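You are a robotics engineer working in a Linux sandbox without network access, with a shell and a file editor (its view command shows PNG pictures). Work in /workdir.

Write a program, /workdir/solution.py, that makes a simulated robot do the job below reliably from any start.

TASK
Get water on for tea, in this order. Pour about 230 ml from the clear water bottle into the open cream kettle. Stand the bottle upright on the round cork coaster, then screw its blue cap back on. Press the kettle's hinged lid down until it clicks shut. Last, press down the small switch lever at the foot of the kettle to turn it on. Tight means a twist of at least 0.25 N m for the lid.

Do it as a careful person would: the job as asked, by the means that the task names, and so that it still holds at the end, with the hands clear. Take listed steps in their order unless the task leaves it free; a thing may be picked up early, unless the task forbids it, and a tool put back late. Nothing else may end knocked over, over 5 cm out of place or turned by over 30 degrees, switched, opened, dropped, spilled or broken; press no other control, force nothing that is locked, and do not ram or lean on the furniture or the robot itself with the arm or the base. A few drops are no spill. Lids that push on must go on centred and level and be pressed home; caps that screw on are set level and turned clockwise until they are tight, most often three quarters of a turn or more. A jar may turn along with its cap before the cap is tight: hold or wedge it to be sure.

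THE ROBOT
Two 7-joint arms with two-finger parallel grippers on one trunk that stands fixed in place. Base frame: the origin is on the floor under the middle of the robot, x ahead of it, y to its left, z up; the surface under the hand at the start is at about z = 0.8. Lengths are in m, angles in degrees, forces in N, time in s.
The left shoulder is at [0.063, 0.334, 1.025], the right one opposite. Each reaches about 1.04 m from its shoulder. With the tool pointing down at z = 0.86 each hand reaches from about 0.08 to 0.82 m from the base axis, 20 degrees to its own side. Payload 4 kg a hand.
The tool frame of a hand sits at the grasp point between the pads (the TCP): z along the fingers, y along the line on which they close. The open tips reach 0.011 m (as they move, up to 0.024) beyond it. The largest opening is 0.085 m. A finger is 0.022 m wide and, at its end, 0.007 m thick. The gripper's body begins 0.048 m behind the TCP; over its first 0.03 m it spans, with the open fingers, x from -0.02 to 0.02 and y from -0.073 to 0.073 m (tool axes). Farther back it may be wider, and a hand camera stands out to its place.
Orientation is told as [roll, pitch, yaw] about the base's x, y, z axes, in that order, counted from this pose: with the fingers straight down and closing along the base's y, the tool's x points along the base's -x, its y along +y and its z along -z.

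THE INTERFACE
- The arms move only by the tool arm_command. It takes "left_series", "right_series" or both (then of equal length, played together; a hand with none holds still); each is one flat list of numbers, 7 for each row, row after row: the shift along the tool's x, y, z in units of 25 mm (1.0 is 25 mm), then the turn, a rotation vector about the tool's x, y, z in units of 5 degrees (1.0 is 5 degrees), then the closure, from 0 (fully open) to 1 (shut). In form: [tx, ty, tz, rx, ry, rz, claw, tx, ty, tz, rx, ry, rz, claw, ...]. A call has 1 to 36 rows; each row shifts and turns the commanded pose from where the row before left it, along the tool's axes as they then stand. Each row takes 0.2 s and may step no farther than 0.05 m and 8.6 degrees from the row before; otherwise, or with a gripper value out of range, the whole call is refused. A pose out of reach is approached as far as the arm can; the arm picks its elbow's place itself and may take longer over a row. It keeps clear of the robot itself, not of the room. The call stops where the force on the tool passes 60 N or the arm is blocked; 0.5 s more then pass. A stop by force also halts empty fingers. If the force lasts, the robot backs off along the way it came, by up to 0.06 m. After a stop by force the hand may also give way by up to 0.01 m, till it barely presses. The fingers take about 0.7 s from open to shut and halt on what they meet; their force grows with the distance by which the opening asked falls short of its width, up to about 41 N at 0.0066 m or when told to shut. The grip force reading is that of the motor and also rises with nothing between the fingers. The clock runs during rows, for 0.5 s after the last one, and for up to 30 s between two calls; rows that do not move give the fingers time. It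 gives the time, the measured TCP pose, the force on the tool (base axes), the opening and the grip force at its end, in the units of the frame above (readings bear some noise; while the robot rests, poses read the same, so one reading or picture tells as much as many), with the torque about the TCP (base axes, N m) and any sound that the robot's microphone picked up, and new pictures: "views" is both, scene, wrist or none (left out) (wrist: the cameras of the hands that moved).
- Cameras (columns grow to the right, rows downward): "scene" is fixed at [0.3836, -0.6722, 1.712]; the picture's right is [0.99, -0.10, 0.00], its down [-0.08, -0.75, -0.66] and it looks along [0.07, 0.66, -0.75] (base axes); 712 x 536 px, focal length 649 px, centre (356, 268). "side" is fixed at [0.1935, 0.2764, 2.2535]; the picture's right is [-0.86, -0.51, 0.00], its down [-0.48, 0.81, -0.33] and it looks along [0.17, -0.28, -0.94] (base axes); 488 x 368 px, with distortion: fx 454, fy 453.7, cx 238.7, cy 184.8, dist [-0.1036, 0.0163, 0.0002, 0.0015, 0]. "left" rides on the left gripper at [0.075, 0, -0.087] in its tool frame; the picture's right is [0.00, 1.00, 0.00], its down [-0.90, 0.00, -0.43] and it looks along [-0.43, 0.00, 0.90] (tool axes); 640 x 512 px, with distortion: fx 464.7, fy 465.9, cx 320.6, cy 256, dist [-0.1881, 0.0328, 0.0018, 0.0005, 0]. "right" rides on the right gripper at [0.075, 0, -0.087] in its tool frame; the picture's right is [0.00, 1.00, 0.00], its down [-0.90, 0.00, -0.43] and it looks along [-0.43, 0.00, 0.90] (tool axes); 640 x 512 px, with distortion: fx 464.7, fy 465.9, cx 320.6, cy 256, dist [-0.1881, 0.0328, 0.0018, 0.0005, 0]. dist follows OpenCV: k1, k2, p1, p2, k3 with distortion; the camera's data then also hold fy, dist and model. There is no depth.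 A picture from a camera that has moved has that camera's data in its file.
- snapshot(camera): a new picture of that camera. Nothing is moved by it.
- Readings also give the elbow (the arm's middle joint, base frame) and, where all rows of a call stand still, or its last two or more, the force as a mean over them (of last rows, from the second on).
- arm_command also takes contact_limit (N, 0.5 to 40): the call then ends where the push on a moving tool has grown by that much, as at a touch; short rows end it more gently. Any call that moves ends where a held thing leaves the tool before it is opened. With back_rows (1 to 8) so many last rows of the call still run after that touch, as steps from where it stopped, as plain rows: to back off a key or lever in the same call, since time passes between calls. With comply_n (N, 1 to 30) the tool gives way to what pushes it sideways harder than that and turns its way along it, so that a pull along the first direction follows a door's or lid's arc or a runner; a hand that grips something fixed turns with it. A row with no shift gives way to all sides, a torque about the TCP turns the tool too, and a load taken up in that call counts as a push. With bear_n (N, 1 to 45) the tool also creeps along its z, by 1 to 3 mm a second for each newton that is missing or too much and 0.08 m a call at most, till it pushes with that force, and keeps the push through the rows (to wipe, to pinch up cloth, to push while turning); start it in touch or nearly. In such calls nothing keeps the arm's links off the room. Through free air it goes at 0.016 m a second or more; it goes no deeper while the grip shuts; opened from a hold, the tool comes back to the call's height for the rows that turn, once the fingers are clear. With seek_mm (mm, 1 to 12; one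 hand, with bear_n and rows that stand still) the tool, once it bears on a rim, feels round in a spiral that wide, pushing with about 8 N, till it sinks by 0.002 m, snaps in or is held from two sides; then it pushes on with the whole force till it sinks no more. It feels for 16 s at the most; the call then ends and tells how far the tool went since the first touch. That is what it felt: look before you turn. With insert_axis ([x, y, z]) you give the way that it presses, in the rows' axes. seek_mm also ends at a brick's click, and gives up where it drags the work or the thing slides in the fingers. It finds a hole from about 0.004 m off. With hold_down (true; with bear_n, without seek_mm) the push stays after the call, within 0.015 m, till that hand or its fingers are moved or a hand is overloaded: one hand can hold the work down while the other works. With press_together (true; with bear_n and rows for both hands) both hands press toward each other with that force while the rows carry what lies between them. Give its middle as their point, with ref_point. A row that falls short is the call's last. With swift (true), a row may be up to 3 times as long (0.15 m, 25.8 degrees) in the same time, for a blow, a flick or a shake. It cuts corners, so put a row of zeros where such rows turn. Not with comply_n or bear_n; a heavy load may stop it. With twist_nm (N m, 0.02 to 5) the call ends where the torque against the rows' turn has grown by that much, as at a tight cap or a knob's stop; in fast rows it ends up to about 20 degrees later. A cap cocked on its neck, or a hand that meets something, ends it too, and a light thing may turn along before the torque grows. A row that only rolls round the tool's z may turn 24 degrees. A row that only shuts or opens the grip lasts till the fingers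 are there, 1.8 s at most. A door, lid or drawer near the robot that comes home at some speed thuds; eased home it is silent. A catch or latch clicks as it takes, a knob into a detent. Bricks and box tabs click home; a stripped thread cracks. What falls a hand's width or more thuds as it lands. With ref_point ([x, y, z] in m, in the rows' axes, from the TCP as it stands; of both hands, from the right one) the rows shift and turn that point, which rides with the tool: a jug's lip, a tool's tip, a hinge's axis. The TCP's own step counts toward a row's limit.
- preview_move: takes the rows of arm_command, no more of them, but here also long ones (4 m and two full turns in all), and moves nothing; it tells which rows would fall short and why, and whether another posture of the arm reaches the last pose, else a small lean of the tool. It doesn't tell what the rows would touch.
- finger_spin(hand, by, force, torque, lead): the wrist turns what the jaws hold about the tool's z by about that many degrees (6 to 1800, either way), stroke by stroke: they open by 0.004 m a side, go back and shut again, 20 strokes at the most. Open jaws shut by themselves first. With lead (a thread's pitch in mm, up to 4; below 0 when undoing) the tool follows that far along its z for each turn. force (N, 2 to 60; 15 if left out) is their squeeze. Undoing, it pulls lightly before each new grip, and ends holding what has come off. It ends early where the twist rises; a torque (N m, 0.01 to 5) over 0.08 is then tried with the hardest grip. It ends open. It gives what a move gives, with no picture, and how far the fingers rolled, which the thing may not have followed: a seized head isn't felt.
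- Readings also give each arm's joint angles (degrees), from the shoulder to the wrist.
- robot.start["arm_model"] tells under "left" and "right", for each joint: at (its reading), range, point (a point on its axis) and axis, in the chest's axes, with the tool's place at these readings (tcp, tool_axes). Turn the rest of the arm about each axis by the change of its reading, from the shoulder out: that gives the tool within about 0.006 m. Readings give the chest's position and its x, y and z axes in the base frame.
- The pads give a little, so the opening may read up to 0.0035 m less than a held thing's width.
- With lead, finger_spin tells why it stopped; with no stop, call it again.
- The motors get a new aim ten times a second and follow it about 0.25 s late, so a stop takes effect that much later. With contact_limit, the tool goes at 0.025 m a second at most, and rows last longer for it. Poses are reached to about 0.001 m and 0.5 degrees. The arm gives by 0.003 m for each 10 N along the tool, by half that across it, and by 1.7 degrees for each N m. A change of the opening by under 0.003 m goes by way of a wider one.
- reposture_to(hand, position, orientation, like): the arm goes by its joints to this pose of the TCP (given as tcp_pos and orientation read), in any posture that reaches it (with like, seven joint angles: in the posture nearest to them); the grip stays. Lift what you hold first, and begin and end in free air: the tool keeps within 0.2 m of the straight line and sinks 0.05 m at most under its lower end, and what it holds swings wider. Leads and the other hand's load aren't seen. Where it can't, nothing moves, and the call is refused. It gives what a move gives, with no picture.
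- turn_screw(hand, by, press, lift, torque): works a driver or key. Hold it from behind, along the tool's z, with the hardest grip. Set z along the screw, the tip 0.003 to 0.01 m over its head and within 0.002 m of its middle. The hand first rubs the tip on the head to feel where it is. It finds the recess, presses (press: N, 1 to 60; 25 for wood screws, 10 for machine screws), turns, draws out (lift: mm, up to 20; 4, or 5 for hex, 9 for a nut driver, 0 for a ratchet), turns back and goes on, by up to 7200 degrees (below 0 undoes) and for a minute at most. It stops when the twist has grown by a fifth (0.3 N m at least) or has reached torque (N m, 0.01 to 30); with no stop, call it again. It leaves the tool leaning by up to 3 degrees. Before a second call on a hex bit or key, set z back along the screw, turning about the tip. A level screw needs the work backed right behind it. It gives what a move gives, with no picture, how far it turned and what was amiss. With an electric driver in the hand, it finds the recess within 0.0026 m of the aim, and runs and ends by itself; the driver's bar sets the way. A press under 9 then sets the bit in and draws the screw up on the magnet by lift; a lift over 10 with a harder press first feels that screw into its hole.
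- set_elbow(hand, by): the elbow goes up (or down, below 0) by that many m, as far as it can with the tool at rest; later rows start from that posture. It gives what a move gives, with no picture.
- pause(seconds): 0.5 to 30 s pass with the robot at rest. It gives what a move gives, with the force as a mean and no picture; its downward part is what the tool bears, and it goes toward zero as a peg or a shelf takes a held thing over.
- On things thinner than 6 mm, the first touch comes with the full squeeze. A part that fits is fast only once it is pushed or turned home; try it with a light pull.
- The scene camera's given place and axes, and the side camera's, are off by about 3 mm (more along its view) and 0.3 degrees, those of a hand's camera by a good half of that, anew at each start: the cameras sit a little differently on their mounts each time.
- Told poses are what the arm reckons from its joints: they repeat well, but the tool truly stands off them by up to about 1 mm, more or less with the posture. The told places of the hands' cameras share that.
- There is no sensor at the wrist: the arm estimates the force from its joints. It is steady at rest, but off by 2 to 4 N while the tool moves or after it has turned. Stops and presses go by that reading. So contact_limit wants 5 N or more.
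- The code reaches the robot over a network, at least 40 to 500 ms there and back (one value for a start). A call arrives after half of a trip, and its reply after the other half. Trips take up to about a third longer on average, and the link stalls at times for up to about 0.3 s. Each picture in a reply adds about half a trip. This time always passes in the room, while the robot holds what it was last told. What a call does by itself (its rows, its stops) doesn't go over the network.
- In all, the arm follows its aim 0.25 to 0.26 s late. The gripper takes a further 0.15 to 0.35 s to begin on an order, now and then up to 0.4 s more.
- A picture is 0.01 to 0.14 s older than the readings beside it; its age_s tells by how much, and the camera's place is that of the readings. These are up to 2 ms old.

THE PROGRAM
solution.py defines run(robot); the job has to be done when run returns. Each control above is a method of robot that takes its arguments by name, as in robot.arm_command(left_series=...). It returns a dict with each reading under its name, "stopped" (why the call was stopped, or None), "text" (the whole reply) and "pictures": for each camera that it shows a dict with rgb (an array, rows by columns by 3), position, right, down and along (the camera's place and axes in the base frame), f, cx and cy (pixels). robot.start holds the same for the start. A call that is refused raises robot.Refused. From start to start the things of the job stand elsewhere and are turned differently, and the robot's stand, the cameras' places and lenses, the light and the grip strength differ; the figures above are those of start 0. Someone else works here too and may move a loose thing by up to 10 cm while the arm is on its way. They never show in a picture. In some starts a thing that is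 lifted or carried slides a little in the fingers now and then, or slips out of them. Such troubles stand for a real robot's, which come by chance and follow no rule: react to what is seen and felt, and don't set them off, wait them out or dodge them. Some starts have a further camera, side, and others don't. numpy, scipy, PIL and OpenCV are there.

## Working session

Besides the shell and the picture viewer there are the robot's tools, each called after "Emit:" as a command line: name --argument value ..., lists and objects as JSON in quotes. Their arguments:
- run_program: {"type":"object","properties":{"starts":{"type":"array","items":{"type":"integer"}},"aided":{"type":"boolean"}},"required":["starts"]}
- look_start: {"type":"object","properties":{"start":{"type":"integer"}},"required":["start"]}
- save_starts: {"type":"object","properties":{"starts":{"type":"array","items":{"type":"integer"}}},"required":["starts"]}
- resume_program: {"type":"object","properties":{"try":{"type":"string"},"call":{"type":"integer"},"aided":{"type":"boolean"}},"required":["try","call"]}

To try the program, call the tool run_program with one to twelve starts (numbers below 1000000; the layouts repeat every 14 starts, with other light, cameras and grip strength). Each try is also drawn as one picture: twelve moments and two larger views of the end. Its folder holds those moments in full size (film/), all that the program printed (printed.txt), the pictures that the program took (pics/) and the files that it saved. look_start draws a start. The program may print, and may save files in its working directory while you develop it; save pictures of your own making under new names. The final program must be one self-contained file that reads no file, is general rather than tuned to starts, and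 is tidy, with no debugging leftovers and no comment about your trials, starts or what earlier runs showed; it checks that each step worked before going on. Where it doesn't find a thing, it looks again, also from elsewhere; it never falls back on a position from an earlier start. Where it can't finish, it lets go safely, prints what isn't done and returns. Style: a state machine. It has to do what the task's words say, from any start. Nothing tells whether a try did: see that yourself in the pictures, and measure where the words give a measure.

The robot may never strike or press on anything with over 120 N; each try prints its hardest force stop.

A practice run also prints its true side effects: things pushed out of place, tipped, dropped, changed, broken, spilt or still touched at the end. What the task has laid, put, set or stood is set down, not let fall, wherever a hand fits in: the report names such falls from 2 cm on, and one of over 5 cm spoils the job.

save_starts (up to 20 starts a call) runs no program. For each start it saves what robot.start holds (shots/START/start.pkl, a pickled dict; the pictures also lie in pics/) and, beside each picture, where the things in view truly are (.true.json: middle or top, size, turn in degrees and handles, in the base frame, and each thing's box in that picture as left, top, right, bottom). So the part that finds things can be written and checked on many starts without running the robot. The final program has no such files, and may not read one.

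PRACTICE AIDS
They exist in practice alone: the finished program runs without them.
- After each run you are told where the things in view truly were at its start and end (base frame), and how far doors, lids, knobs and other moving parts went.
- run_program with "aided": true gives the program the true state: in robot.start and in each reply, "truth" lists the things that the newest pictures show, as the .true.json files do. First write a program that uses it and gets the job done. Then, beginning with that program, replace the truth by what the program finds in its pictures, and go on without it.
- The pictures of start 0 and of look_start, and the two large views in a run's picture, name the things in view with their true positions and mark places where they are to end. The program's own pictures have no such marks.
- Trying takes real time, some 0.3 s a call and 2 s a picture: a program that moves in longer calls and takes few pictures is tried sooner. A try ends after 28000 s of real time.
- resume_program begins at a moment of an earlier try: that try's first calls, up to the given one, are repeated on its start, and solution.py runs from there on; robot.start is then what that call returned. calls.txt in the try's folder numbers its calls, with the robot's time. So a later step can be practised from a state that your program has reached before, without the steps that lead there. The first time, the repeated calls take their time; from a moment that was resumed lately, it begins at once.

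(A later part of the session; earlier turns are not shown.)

Emit:
run_program --starts '[38,39,43,45,46,47,49,50,51,55,56,58]' --aided true

```text
start 38: the program ran to its end; ended at 330 s after 140 calls; force stops 0; side effects: none; picture: runs/022_start38/film.png
truly, at the start (base frame, m): water bottle middle [0.812, 0.177, 0.906], turned 130.0 degrees; kettle middle [0.65, -0.234, 0.914], turned -90.0 degrees; coaster top [0.598, 0.355, 0.806], turned -138.0 degrees; kettle lid middle [0.65, -0.255, 1.072], turned to 82.0 degrees (shut 0.0, open 82.0); kettle switch middle [0.553, -0.258, 0.838], turned to 0.0 degrees (shut 0.0, open 14.0)
truly, at the end (base frame, m): water bottle middle [0.603, 0.353, 0.912], turned 156.0 degrees; kettle middle [0.65, -0.234, 0.914], turned -90.0 degrees; coaster top [0.598, 0.355, 0.806], turned -138.0 degrees; kettle lid middle [0.651, -0.206, 1.015], turned to -0.0 degrees (shut 0.0, open 82.0); kettle switch middle [0.554, -0.257, 0.828], turned to 14.0 degrees (shut 0.0, open 14.0); lid middle [0.603, 0.353, 1.016], turned -163.0 degrees; spray bottle trigger middle [0.72, 0.317, 1.025], turned to -0.0 degrees (shut 0.0, open 20.0)
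truly, parts that move: kettle lid turns from 0 (shut) to 82 (open) degrees: 82 at the start, -0 to 82 on the way, -0 at the end; kettle switch turns from 0 (shut) to 14 (open) degrees: 0 at the start, 0 to 14 on the way, 14 at the end; spray bottle trigger turns from 0 (shut) to 20 (open) degrees: -0 at the start, -0 to -0 on the way, -0 at the end; top sideboard drawer slides from 0 (shut) to 308 (open) mm: 0 at the start, 0 to 0 on the way, 0 at the end; right sideboard door turns from 0 (shut) to 108 (open) degrees: 0 at the start, 0 to 0 on the way, 0 at the end
fault -1

start 39: the program ran to its end; ended at 357 s after 142 calls; force stops 0; side effects: none; picture: runs/022_start39/film.png
truly, at the start (base frame, m): water bottle middle [0.696, -0.037, 0.906], turned 100.0 degrees; kettle middle [0.55, -0.283, 0.914], turned -90.0 degrees; coaster top [0.444, 0.284, 0.806], turned 66.0 degrees; kettle lid middle [0.551, -0.305, 1.072], turned to 82.0 degrees (shut 0.0, open 82.0); kettle switch middle [0.453, -0.307, 0.838], turned to 0.0 degrees (shut 0.0, open 14.0); spray bottle trigger middle [0.62, 0.267, 1.025], turned to -0.0 degrees (shut 0.0, open 20.0); tumbler middle [0.43, 0.1, 0.846], turned -90.0 degrees; lid middle [0.58, -0.04, 0.907], turned -90.0 degrees; mug middle [0.44, -0.04, 0.847], turned -120.0 degrees; teaspoon middle [0.385, -0.15, 0.807], turned -85.0 degrees; spray bottle middle [0.62, 0.23, 0.935], turned -90.0 degrees
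truly, at the end (base frame, m): water bottle middle [0.444, 0.284, 0.912], turned 139.0 degrees; kettle middle [0.55, -0.283, 0.914], turned -90.0 degrees; coaster top [0.445, 0.284, 0.806], turned 65.0 degrees; kettle lid middle [0.551, -0.255, 1.015], turned to -0.0 degrees (shut 0.0, open 82.0); kettle switch middle [0.454, -0.307, 0.828], turned to 14.0 degrees (shut 0.0, open 14.0); lid middle [0.444, 0.284, 1.016], turned -151.0 degrees; dish cloth middle [0.521, 0.539, 0.801], its own corners [[0.36, 0.692, 0.801], [0.368, 0.389, 0.802], [0.672, 0.392, 0.801], [0.664, 0.694, 0.803]], 100% lying open; first commentary volume middle [0.633, 0.473, 1.602], turned -90.0 degrees; kettle base middle [0.55, -0.252, 0.811], turned -90.0 degrees; hymnal middle [0.613, 0.338, 1.57], turned -90.0 degrees; daily readings book middle [0.618, 0.364, 1.582], turned -90.0 degrees; second commentary volume middle [0.633, 0.437, 1.602], turned -90.0 degrees
truly, parts that move: kettle lid turns from 0 (shut) to 82 (open) degrees: 82 at the start, -0 to 82 on the way, -0 at the end; kettle switch turns from 0 (shut) to 14 (open) degrees: 0 at the start, 0 to 14 on the way, 14 at the end; spray bottle trigger turns from 0 (shut) to 20 (open) degrees: -0 at the start, -0 to -0 on the way, -0 at the end; top sideboard drawer slides from 0 (shut) to 308 (open) mm: 0 at the start, 0 to 0 on the way, 0 at the end
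fault -1

start 43: the program ran to its end; ended at 329 s after 126 calls; force stops 0; side effects: none; picture: runs/022_start43/film.png
truly, at the start (base frame, m): water bottle middle [0.773, 0.127, 0.906], turned -108.0 degrees; kettle middle [0.65, -0.234, 0.914], turned -90.0 degrees; coaster top [0.476, 0.31, 0.806], turned -93.0 degrees; kettle lid middle [0.65, -0.255, 1.072], turned to 82.0 degrees (shut 0.0, open 82.0); kettle switch middle [0.553, -0.258, 0.838], turned to 0.0 degrees (shut 0.0, open 14.0); teaspoon middle [0.485, -0.1, 0.807], turned -85.0 degrees
truly, at the end (base frame, m): water bottle middle [0.474, 0.312, 0.912], turned -77.0 degrees; kettle middle [0.65, -0.234, 0.914], turned -90.0 degrees; coaster top [0.475, 0.31, 0.806], turned -93.0 degrees; kettle lid middle [0.651, -0.206, 1.015], turned to -0.0 degrees (shut 0.0, open 82.0); kettle switch middle [0.554, -0.257, 0.829], turned to 14.0 degrees (shut 0.0, open 14.0); lid middle [0.474, 0.312, 1.016], turned -160.0 degrees; spray bottle trigger middle [0.72, 0.317, 1.025], turned to -0.0 degrees (shut 0.0, open 20.0)
truly, parts that move: kettle lid turns from 0 (shut) to 82 (open) degrees: 82 at the start, -0 to 82 on the way, -0 at the end; kettle switch turns from 0 (shut) to 14 (open) degrees: 0 at the start, 0 to 14 on the way, 14 at the end; spray bottle trigger turns from 0 (shut) to 20 (open) degrees: -0 at the start, -0 to -0 on the way, -0 at the end; top sideboard drawer slides from 0 (shut) to 308 (open) mm: 0 at the start, 0 to 0 on the way, 0 at the end; right sideboard door turns from 0 (shut) to 108 (open) degrees: 0 at the start, 0 to 0 on the way, 0 at the end
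fault 1

start 45: the program ran to its end; ended at 377 s after 171 calls; force stops 0; side effects: none; picture: runs/022_start45/film.png
truly, at the start (base frame, m): water bottle middle [0.701, 0.12, 0.906], turned 88.0 degrees; kettle middle [0.65, -0.283, 0.914], turned -90.0 degrees; coaster top [0.525, 0.263, 0.806], turned -25.0 degrees; kettle lid middle [0.651, -0.305, 1.072], turned to 82.0 degrees (shut 0.0, open 82.0); kettle switch middle [0.553, -0.307, 0.838], turned to 0.0 degrees (shut 0.0, open 14.0)
truly, at the end (base frame, m): water bottle middle [0.525, 0.264, 0.912], turned 124.0 degrees; kettle middle [0.65, -0.283, 0.914], turned -90.0 degrees; coaster top [0.525, 0.263, 0.806], turned -25.0 degrees; kettle lid middle [0.651, -0.255, 1.015], turned to -0.0 degrees (shut 0.0, open 82.0); kettle switch middle [0.554, -0.307, 0.828], turned to 14.0 degrees (shut 0.0, open 14.0); lid middle [0.525, 0.264, 1.016], turned -79.0 degrees; spray bottle trigger middle [0.72, 0.267, 1.025], turned to -0.0 degrees (shut 0.0, open 20.0)
truly, parts that move: kettle lid turns from 0 (shut) to 82 (open) degrees: 82 at the start, -0 to 82 on the way, -0 at the end; kettle switch turns from 0 (shut) to 14 (open) degrees: 0 at the start, 0 to 14 on the way, 14 at the end; spray bottle trigger turns from 0 (shut) to 20 (open) degrees: -0 at the start, -0 to -0 on the way, -0 at the end; top sideboard drawer slides from 0 (shut) to 308 (open) mm: 0 at the start, 0 to 0 on the way, 0 at the end; right sideboard door turns from 0 (shut) to 108 (open) degrees: 0 at the start, 0 to 0 on the way, 0 at the end
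fault 3
take_bottle: the bottle is not to be seen

start 46: the program ran to its end; ended at 371 s after 156 calls; force stops 0; side effects: none; picture: runs/022_start46/film.png
truly, at the start (base frame, m): water bottle middle [0.702, 0.113, 0.906], turned -32.0 degrees; kettle middle [0.6, -0.234, 0.914], turned -90.0 degrees; coaster top [0.447, 0.356, 0.806], turned -84.0 degrees; kettle lid middle [0.6, -0.255, 1.072], turned to 82.0 degrees (shut 0.0, open 82.0); kettle switch middle [0.503, -0.258, 0.838], turned to 0.0 degrees (shut 0.0, open 14.0); tumbler middle [0.48, 0.15, 0.846], turned -90.0 degrees; spray bottle trigger middle [0.67, 0.317, 1.025], turned to -0.0 degrees (shut 0.0, open 20.0); mug middle [0.49, 0.01, 0.847], turned -120.0 degrees; teaspoon middle [0.435, -0.1, 0.807], turned -85.0 degrees; lid middle [0.63, 0.01, 0.907], turned -90.0 degrees
truly, at the end (base frame, m): water bottle middle [0.445, 0.349, 0.912], turned 6.0 degrees; kettle middle [0.6, -0.234, 0.914], turned -90.0 degrees; coaster top [0.447, 0.355, 0.806], turned -84.0 degrees; kettle lid middle [0.601, -0.206, 1.015], turned to -0.0 degrees (shut 0.0, open 82.0); kettle switch middle [0.504, -0.257, 0.829], turned to 14.0 degrees (shut 0.0, open 14.0); lid middle [0.456, 0.461, 0.808], turned -116.0 degrees; dish cloth middle [0.571, 0.589, 0.801], its own corners [[0.41, 0.742, 0.801], [0.418, 0.439, 0.802], [0.722, 0.442, 0.801], [0.714, 0.744, 0.803]], 100% lying open
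truly, parts that move: kettle lid turns from 0 (shut) to 82 (open) degrees: 82 at the start, -0 to 82 on the way, -0 at the end; kettle switch turns from 0 (shut) to 14 (open) degrees: 0 at the start, 0 to 14 on the way, 14 at the end; spray bottle trigger turns from 0 (shut) to 20 (open) degrees: -0 at the start, -0 to -0 on the way, -0 at the end; top sideboard drawer slides from 0 (shut) to 308 (open) mm: 0 at the start, 0 to 0 on the way, 0 at the end; right sideboard door turns from 0 (shut) to 108 (open) degrees: 0 at the start, 0 to 0 on the way, 0 at the end
fault 4
take_cap: the cap is not to be seen

start 47: the program ran to its end; ended at 277 s after 133 calls; force stops 0; side effects: none; picture: runs/022_start47/film.png
truly, at the start (base frame, m): water bottle middle [0.802, 0.168, 0.906], turned -47.0 degrees; kettle middle [0.65, -0.184, 0.914], turned -90.0 degrees; coaster top [0.583, 0.396, 0.806], turned 22.0 degrees; kettle lid middle [0.651, -0.205, 1.072], turned to 82.0 degrees (shut 0.0, open 82.0); kettle switch middle [0.553, -0.208, 0.838], turned to 0.0 degrees (shut 0.0, open 14.0); teaspoon middle [0.485, -0.05, 0.807], turned -85.0 degrees
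truly, at the end (base frame, m): water bottle middle [0.803, 0.168, 0.906], turned -55.0 degrees; kettle middle [0.65, -0.184, 0.914], turned -90.0 degrees; coaster top [0.583, 0.396, 0.806], turned 22.0 degrees; kettle lid middle [0.651, -0.205, 1.072], turned to 82.0 degrees (shut 0.0, open 82.0); kettle switch middle [0.553, -0.208, 0.838], turned to 0.0 degrees (shut 0.0, open 14.0)
truly, parts that move: kettle lid turns from 0 (shut) to 82 (open) degrees: 82 at the start, 82 to 82 on the way, 82 at the end; kettle switch turns from 0 (shut) to 14 (open) degrees: 0 at the start, 0 to 0 on the way, 0 at the end; spray bottle trigger turns from 0 (shut) to 20 (open) degrees: -0 at the start, -0 to -0 on the way, -0 at the end
fault 5
pour: the kettle's rim is not to be seen
take_bottle: the right hand has no way there
take_bottle: the right hand has no way there
take_bottle: the right hand has no way there
Not done: pour the water; stand the bottle on the coaster; screw the cap on; shut the lid; switch the kettle on

start 49: the program ran to its end; ended at 365 s after 141 calls; force stops 0; side effects: none; picture: runs/022_start49/film.png
truly, at the start (base frame, m): water bottle middle [0.697, -0.008, 0.906], turned -5.0 degrees; kettle middle [0.55, -0.284, 0.914], turned -90.0 degrees; coaster top [0.466, 0.32, 0.806], turned 70.0 degrees; kettle lid middle [0.55, -0.305, 1.072], turned to 82.0 degrees (shut 0.0, open 82.0); kettle switch middle [0.453, -0.308, 0.838], turned to 0.0 degrees (shut 0.0, open 14.0); teaspoon middle [0.385, -0.15, 0.807], turned -85.0 degrees; mug middle [0.44, -0.04, 0.847], turned -120.0 degrees
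truly, at the end (base frame, m): water bottle middle [0.469, 0.319, 0.912], turned 65.0 degrees; kettle middle [0.55, -0.284, 0.914], turned -90.0 degrees; coaster top [0.465, 0.32, 0.806], turned 70.0 degrees; kettle lid middle [0.551, -0.256, 1.015], turned to -0.0 degrees (shut 0.0, open 82.0); kettle switch middle [0.454, -0.307, 0.829], turned to 14.0 degrees (shut 0.0, open 14.0); lid middle [0.469, 0.319, 1.016], turned -90.0 degrees; spray bottle trigger middle [0.62, 0.267, 1.025], turned to -0.0 degrees (shut 0.0, open 20.0); dish cloth middle [0.521, 0.539, 0.801], its own corners [[0.36, 0.692, 0.801], [0.368, 0.389, 0.802], [0.672, 0.392, 0.801], [0.664, 0.694, 0.803]], 100% lying open; kettle base middle [0.55, -0.252, 0.811], turned -90.0 degrees; hymnal middle [0.613, 0.338, 1.57], turned -90.0 degrees; daily readings book middle [0.618, 0.363, 1.582], turned -90.0 degrees; second commentary volume middle [0.633, 0.436, 1.602], turned -90.0 degrees
truly, parts that move: kettle lid turns from 0 (shut) to 82 (open) degrees: 82 at the start, -0 to 82 on the way, -0 at the end; kettle switch turns from 0 (shut) to 14 (open) degrees: 0 at the start, 0 to 14 on the way, 14 at the end; spray bottle trigger turns from 0 (shut) to 20 (open) degrees: -0 at the start, -0 to -0 on the way, -0 at the end; top sideboard drawer slides from 0 (shut) to 308 (open) mm: 0 at the start, 0 to 0 on the way, 0 at the end
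fault -1

start 50: the program ran to its end; ended at 437 s after 186 calls; force stops 0; side effects: none; picture: runs/022_start50/film.png
truly, at the start (base frame, m): water bottle middle [0.705, 0.111, 0.906], turned 23.0 degrees; kettle middle [0.6, -0.234, 0.914], turned -90.0 degrees; coaster top [0.449, 0.269, 0.806], turned -64.0 degrees; kettle lid middle [0.6, -0.255, 1.072], turned to 82.0 degrees (shut 0.0, open 82.0); kettle switch middle [0.503, -0.258, 0.838], turned to 0.0 degrees (shut 0.0, open 14.0); teaspoon middle [0.435, -0.1, 0.807], turned -85.0 degrees; spray bottle trigger middle [0.67, 0.317, 1.025], turned to -0.0 degrees (shut 0.0, open 20.0); tumbler middle [0.48, 0.15, 0.846], turned -90.0 degrees; mug middle [0.49, 0.01, 0.847], turned -120.0 degrees; lid middle [0.63, 0.01, 0.907], turned -90.0 degrees
truly, at the end (base frame, m): water bottle middle [0.451, 0.27, 0.912], turned 59.0 degrees; kettle middle [0.6, -0.234, 0.914], turned -90.0 degrees; coaster top [0.449, 0.269, 0.806], turned -64.0 degrees; kettle lid middle [0.601, -0.206, 1.015], turned to -0.0 degrees (shut 0.0, open 82.0); kettle switch middle [0.504, -0.257, 0.828], turned to 14.0 degrees (shut 0.0, open 14.0); lid middle [0.451, 0.27, 1.016], turned -151.0 degrees; spray bottle trigger middle [0.67, 0.317, 1.025], turned to -0.0 degrees (shut 0.0, open 20.0); bookend middle [0.67, 0.666, 1.56], turned -90.0 degrees; dish cloth middle [0.571, 0.589, 0.801], its own corners [[0.41, 0.742, 0.801], [0.418, 0.439, 0.802], [0.722, 0.442, 0.801], [0.714, 0.744, 0.803]], 100% lying open
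truly, parts that move: kettle lid turns from 0 (shut) to 82 (open) degrees: 82 at the start, -0 to 82 on the way, -0 at the end; kettle switch turns from 0 (shut) to 14 (open) degrees: 0 at the start, 0 to 14 on the way, 14 at the end; spray bottle trigger turns from 0 (shut) to 20 (open) degrees: -0 at the start, -0 to -0 on the way, -0 at the end; top sideboard drawer slides from 0 (shut) to 308 (open) mm: 0 at the start, 0 to 0 on the way, 0 at the end
fault -1
take_cap: the held cap is not to be seen

start 51: the program ran to its end; ended at 318 s after 142 calls; force stops 0; side effects: none; picture: runs/022_start51/film.png
truly, at the start (base frame, m): water bottle middle [0.793, 0.023, 0.906], turned 173.0 degrees; kettle middle [0.65, -0.284, 0.914], turned -90.0 degrees; coaster top [0.529, 0.286, 0.806], turned 64.0 degrees; kettle lid middle [0.65, -0.305, 1.072], turned to 82.0 degrees (shut 0.0, open 82.0); kettle switch middle [0.553, -0.308, 0.838], turned to 0.0 degrees (shut 0.0, open 14.0); teaspoon middle [0.485, -0.15, 0.807], turned -85.0 degrees
truly, at the end (base frame, m): water bottle middle [0.527, 0.288, 0.912], turned -145.0 degrees; kettle middle [0.65, -0.284, 0.914], turned -90.0 degrees; coaster top [0.528, 0.286, 0.806], turned 64.0 degrees; kettle lid middle [0.651, -0.256, 1.015], turned to -0.0 degrees (shut 0.0, open 82.0); kettle switch middle [0.554, -0.307, 0.828], turned to 14.0 degrees (shut 0.0, open 14.0); lid middle [0.527, 0.288, 1.016], turned -159.0 degrees
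truly, parts that move: kettle lid turns from 0 (shut) to 82 (open) degrees: 82 at the start, -0 to 82 on the way, -0 at the end; kettle switch turns from 0 (shut) to 14 (open) degrees: 0 at the start, 0 to 14 on the way, 14 at the end; spray bottle trigger turns from 0 (shut) to 20 (open) degrees: -0 at the start, -0 to -0 on the way, -0 at the end; top sideboard drawer slides from 0 (shut) to 308 (open) mm: 0 at the start, 0 to 0 on the way, 0 at the end; right sideboard door turns from 0 (shut) to 108 (open) degrees: 0 at the start, 0 to 0 on the way, 0 at the end
fault -1

start 55: the program ran to its end; ended at 348 s after 142 calls; force stops 0; side effects: none; picture: runs/022_start55/film.png
truly, at the start (base frame, m): water bottle middle [0.745, 0.015, 0.906], turned -173.0 degrees; kettle middle [0.6, -0.284, 0.914], turned -90.0 degrees; coaster top [0.499, 0.287, 0.806], turned 32.0 degrees; kettle lid middle [0.6, -0.305, 1.072], turned to 82.0 degrees (shut 0.0, open 82.0); kettle switch middle [0.503, -0.308, 0.838], turned to 0.0 degrees (shut 0.0, open 14.0); tumbler middle [0.48, 0.1, 0.846], turned -90.0 degrees; spray bottle trigger middle [0.67, 0.267, 1.025], turned to -0.0 degrees (shut 0.0, open 20.0); mug middle [0.49, -0.04, 0.847], turned -120.0 degrees; lid middle [0.63, -0.04, 0.907], turned -90.0 degrees; teaspoon middle [0.435, -0.15, 0.807], turned -85.0 degrees
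truly, at the end (base frame, m): water bottle middle [0.501, 0.286, 0.912], turned -119.0 degrees; kettle middle [0.6, -0.284, 0.914], turned -90.0 degrees; coaster top [0.499, 0.287, 0.806], turned 32.0 degrees; kettle lid middle [0.601, -0.256, 1.015], turned to -0.0 degrees (shut 0.0, open 82.0); kettle switch middle [0.504, -0.307, 0.829], turned to 14.0 degrees (shut 0.0, open 14.0); lid middle [0.501, 0.286, 1.016], turned -99.0 degrees; spray bottle trigger middle [0.67, 0.267, 1.025], turned to -0.0 degrees (shut 0.0, open 20.0); dish cloth middle [0.571, 0.539, 0.801], its own corners [[0.41, 0.692, 0.801], [0.418, 0.389, 0.802], [0.722, 0.392, 0.801], [0.714, 0.694, 0.803]], 100% lying open
truly, parts that move: kettle lid turns from 0 (shut) to 82 (open) degrees: 82 at the start, -0 to 82 on the way, -0 at the end; kettle switch turns from 0 (shut) to 14 (open) degrees: 0 at the start, 0 to 14 on the way, 14 at the end; spray bottle trigger turns from 0 (shut) to 20 (open) degrees: -0 at the start, -0 to -0 on the way, -0 at the end; top sideboard drawer slides from 0 (shut) to 308 (open) mm: 0 at the start, 0 to 0 on the way, 0 at the end
fault -1

start 56: the program ran to its end; ended at 355 s after 138 calls; force stops 0; side effects: none; picture: runs/022_start56/film.png
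truly, at the start (base frame, m): water bottle middle [0.716, -0.034, 0.906], turned 76.0 degrees; kettle middle [0.55, -0.283, 0.914], turned -90.0 degrees; coaster top [0.428, 0.259, 0.806], turned 89.0 degrees; kettle lid middle [0.551, -0.305, 1.072], turned to 82.0 degrees (shut 0.0, open 82.0); kettle switch middle [0.453, -0.307, 0.838], turned to 0.0 degrees (shut 0.0, open 14.0); spray bottle trigger middle [0.62, 0.267, 1.025], turned to -0.0 degrees (shut 0.0, open 20.0); lid middle [0.58, -0.04, 0.907], turned -90.0 degrees; tumbler middle [0.43, 0.1, 0.846], turned -90.0 degrees; mug middle [0.44, -0.04, 0.847], turned -120.0 degrees; teaspoon middle [0.385, -0.15, 0.807], turned -85.0 degrees; tea tin middle [0.58, -0.04, 0.856], turned -90.0 degrees; spray bottle middle [0.62, 0.23, 0.935], turned -90.0 degrees
truly, at the end (base frame, m): water bottle middle [0.431, 0.256, 0.912], turned 125.0 degrees; kettle middle [0.55, -0.283, 0.914], turned -90.0 degrees; coaster top [0.427, 0.259, 0.806], turned 89.0 degrees; kettle lid middle [0.551, -0.255, 1.015], turned to -0.0 degrees (shut 0.0, open 82.0); kettle switch middle [0.454, -0.307, 0.828], turned to 14.0 degrees (shut 0.0, open 14.0); lid middle [0.431, 0.256, 1.016], turned -167.0 degrees; spray bottle trigger middle [0.62, 0.267, 1.025], turned to -0.0 degrees (shut 0.0, open 20.0); dish cloth middle [0.521, 0.539, 0.801], its own corners [[0.36, 0.692, 0.801], [0.368, 0.389, 0.802], [0.672, 0.392, 0.801], [0.664, 0.694, 0.803]], 100% lying open; first commentary volume middle [0.633, 0.473, 1.602], turned -90.0 degrees; kettle base middle [0.55, -0.252, 0.811], turned -90.0 degrees; hymnal middle [0.613, 0.338, 1.57], turned -90.0 degrees; daily readings book middle [0.618, 0.364, 1.582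], turned -90.0 degrees; second commentary volume middle [0.633, 0.437, 1.602], turned -90.0 degrees
truly, parts that move: kettle lid turns from 0 (shut) to 82 (open) degrees: 82 at the start, -0 to 82 on the way, -0 at the end; kettle switch turns from 0 (shut) to 14 (open) degrees: 0 at the start, 0 to 14 on the way, 14 at the end; spray bottle trigger turns from 0 (shut) to 20 (open) degrees: -0 at the start, -0 to -0 on the way, -0 at the end; top sideboard drawer slides from 0 (shut) to 308 (open) mm: 0 at the start, 0 to 0 on the way, 0 at the end
fault -1

start 58: the program ran to its end; ended at 372 s after 138 calls; force stops 0; side effects: none; picture: runs/022_start58/film.png
truly, at the start (base frame, m): water bottle middle [0.669, 0.131, 0.906], turned 5.0 degrees; kettle middle [0.55, -0.234, 0.914], turned -90.0 degrees; coaster top [0.408, 0.293, 0.806], turned -109.0 degrees; kettle lid middle [0.55, -0.255, 1.072], turned to 82.0 degrees (shut 0.0, open 82.0); kettle switch middle [0.453, -0.258, 0.838], turned to 0.0 degrees (shut 0.0, open 14.0); tumbler middle [0.43, 0.15, 0.846], turned -90.0 degrees; lid middle [0.58, 0.01, 0.907], turned -90.0 degrees; mug middle [0.44, 0.01, 0.847], turned -120.0 degrees; teaspoon middle [0.385, -0.1, 0.807], turned -85.0 degrees; spray bottle middle [0.62, 0.28, 0.935], turned -90.0 degrees
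truly, at the end (base frame, m): water bottle middle [0.41, 0.293, 0.912], turned 36.0 degrees; kettle middle [0.55, -0.234, 0.914], turned -90.0 degrees; coaster top [0.408, 0.293, 0.806], turned -109.0 degrees; kettle lid middle [0.551, -0.206, 1.015], turned to -0.0 degrees (shut 0.0, open 82.0); kettle switch middle [0.454, -0.257, 0.829], turned to 14.0 degrees (shut 0.0, open 14.0); lid middle [0.41, 0.293, 1.016], turned -154.0 degrees; hymnal middle [0.613, 0.388, 1.57], turned -90.0 degrees; dish cloth middle [0.521, 0.589, 0.801], its own corners [[0.36, 0.742, 0.801], [0.368, 0.439, 0.802], [0.672, 0.442, 0.801], [0.664, 0.744, 0.803]], 100% lying open; bookend middle [0.62, 0.328, 1.56], turned -90.0 degrees
truly, parts that move: kettle lid turns from 0 (shut) to 82 (open) degrees: 82 at the start, -0 to 82 on the way, -0 at the end; kettle switch turns from 0 (shut) to 14 (open) degrees: 0 at the start, 0 to 14 on the way, 14 at the end; spray bottle trigger turns from 0 (shut) to 20 (open) degrees: -0 at the start, -0 to -0 on the way, -0 at the end; top sideboard drawer slides from 0 (shut) to 308 (open) mm: 0 at the start, 0 to 0 on the way, 0 at the end
fault -1
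```

```bash
cd /workdir && ls runs | tail -20 && wc -l dev/src/* && cat dev/build.sh dev/lg.sh dev/brief.sh
```

```text
021_start42
021_start43
021_start44
021_start45
021_start46
021_start47
021_start48
021_start49
022_start38
022_start39
022_start43
022_start45
022_start46
022_start47
022_start49
022_start50
022_start51
022_start55
022_start56
022_start58
  159 dev/src/a_geometry.py
   75 dev/src/b_view.py
  209 dev/src/c_match.py
   91 dev/src/d_clutter.py
  178 dev/src/e_hand.py
  524 dev/src/f_job.py
 1236 total
#!/bin/sh
cd /workdir/dev; cat src/*.py "$@" > ../solution.py; python3 -m py_compile ../solution.py
#!/bin/sh
# lg.sh RUN [from-pattern]
sed -n "/${2:-== take_bottle}/,\$p" /workdir/runs/$1/log.txt | grep -v '^  File\|^    ~\|snap \|^    [a-z_ ,.]*[=(:]\|^  *[~^]\+$\|every row is in reach' | sed 's/np.float64//g; s/arm_com //; s/, / /g' | cut -c1-${3:-190}
#!/bin/sh
# brief.sh RUN... : states, setbacks, stops, truth jumps
for r in "$@"; do echo "#### $r"; grep -h '^!!\|REFUSED\|out of reach\|stopped\|Error\|heard' /workdir/runs/$r/log.txt | grep -v 'force on the tool changed by as much' | sed 's/ w 0.*\] *\[/ [/; s/arm_com //; s/, / /g' | cut -c1-230; done
```

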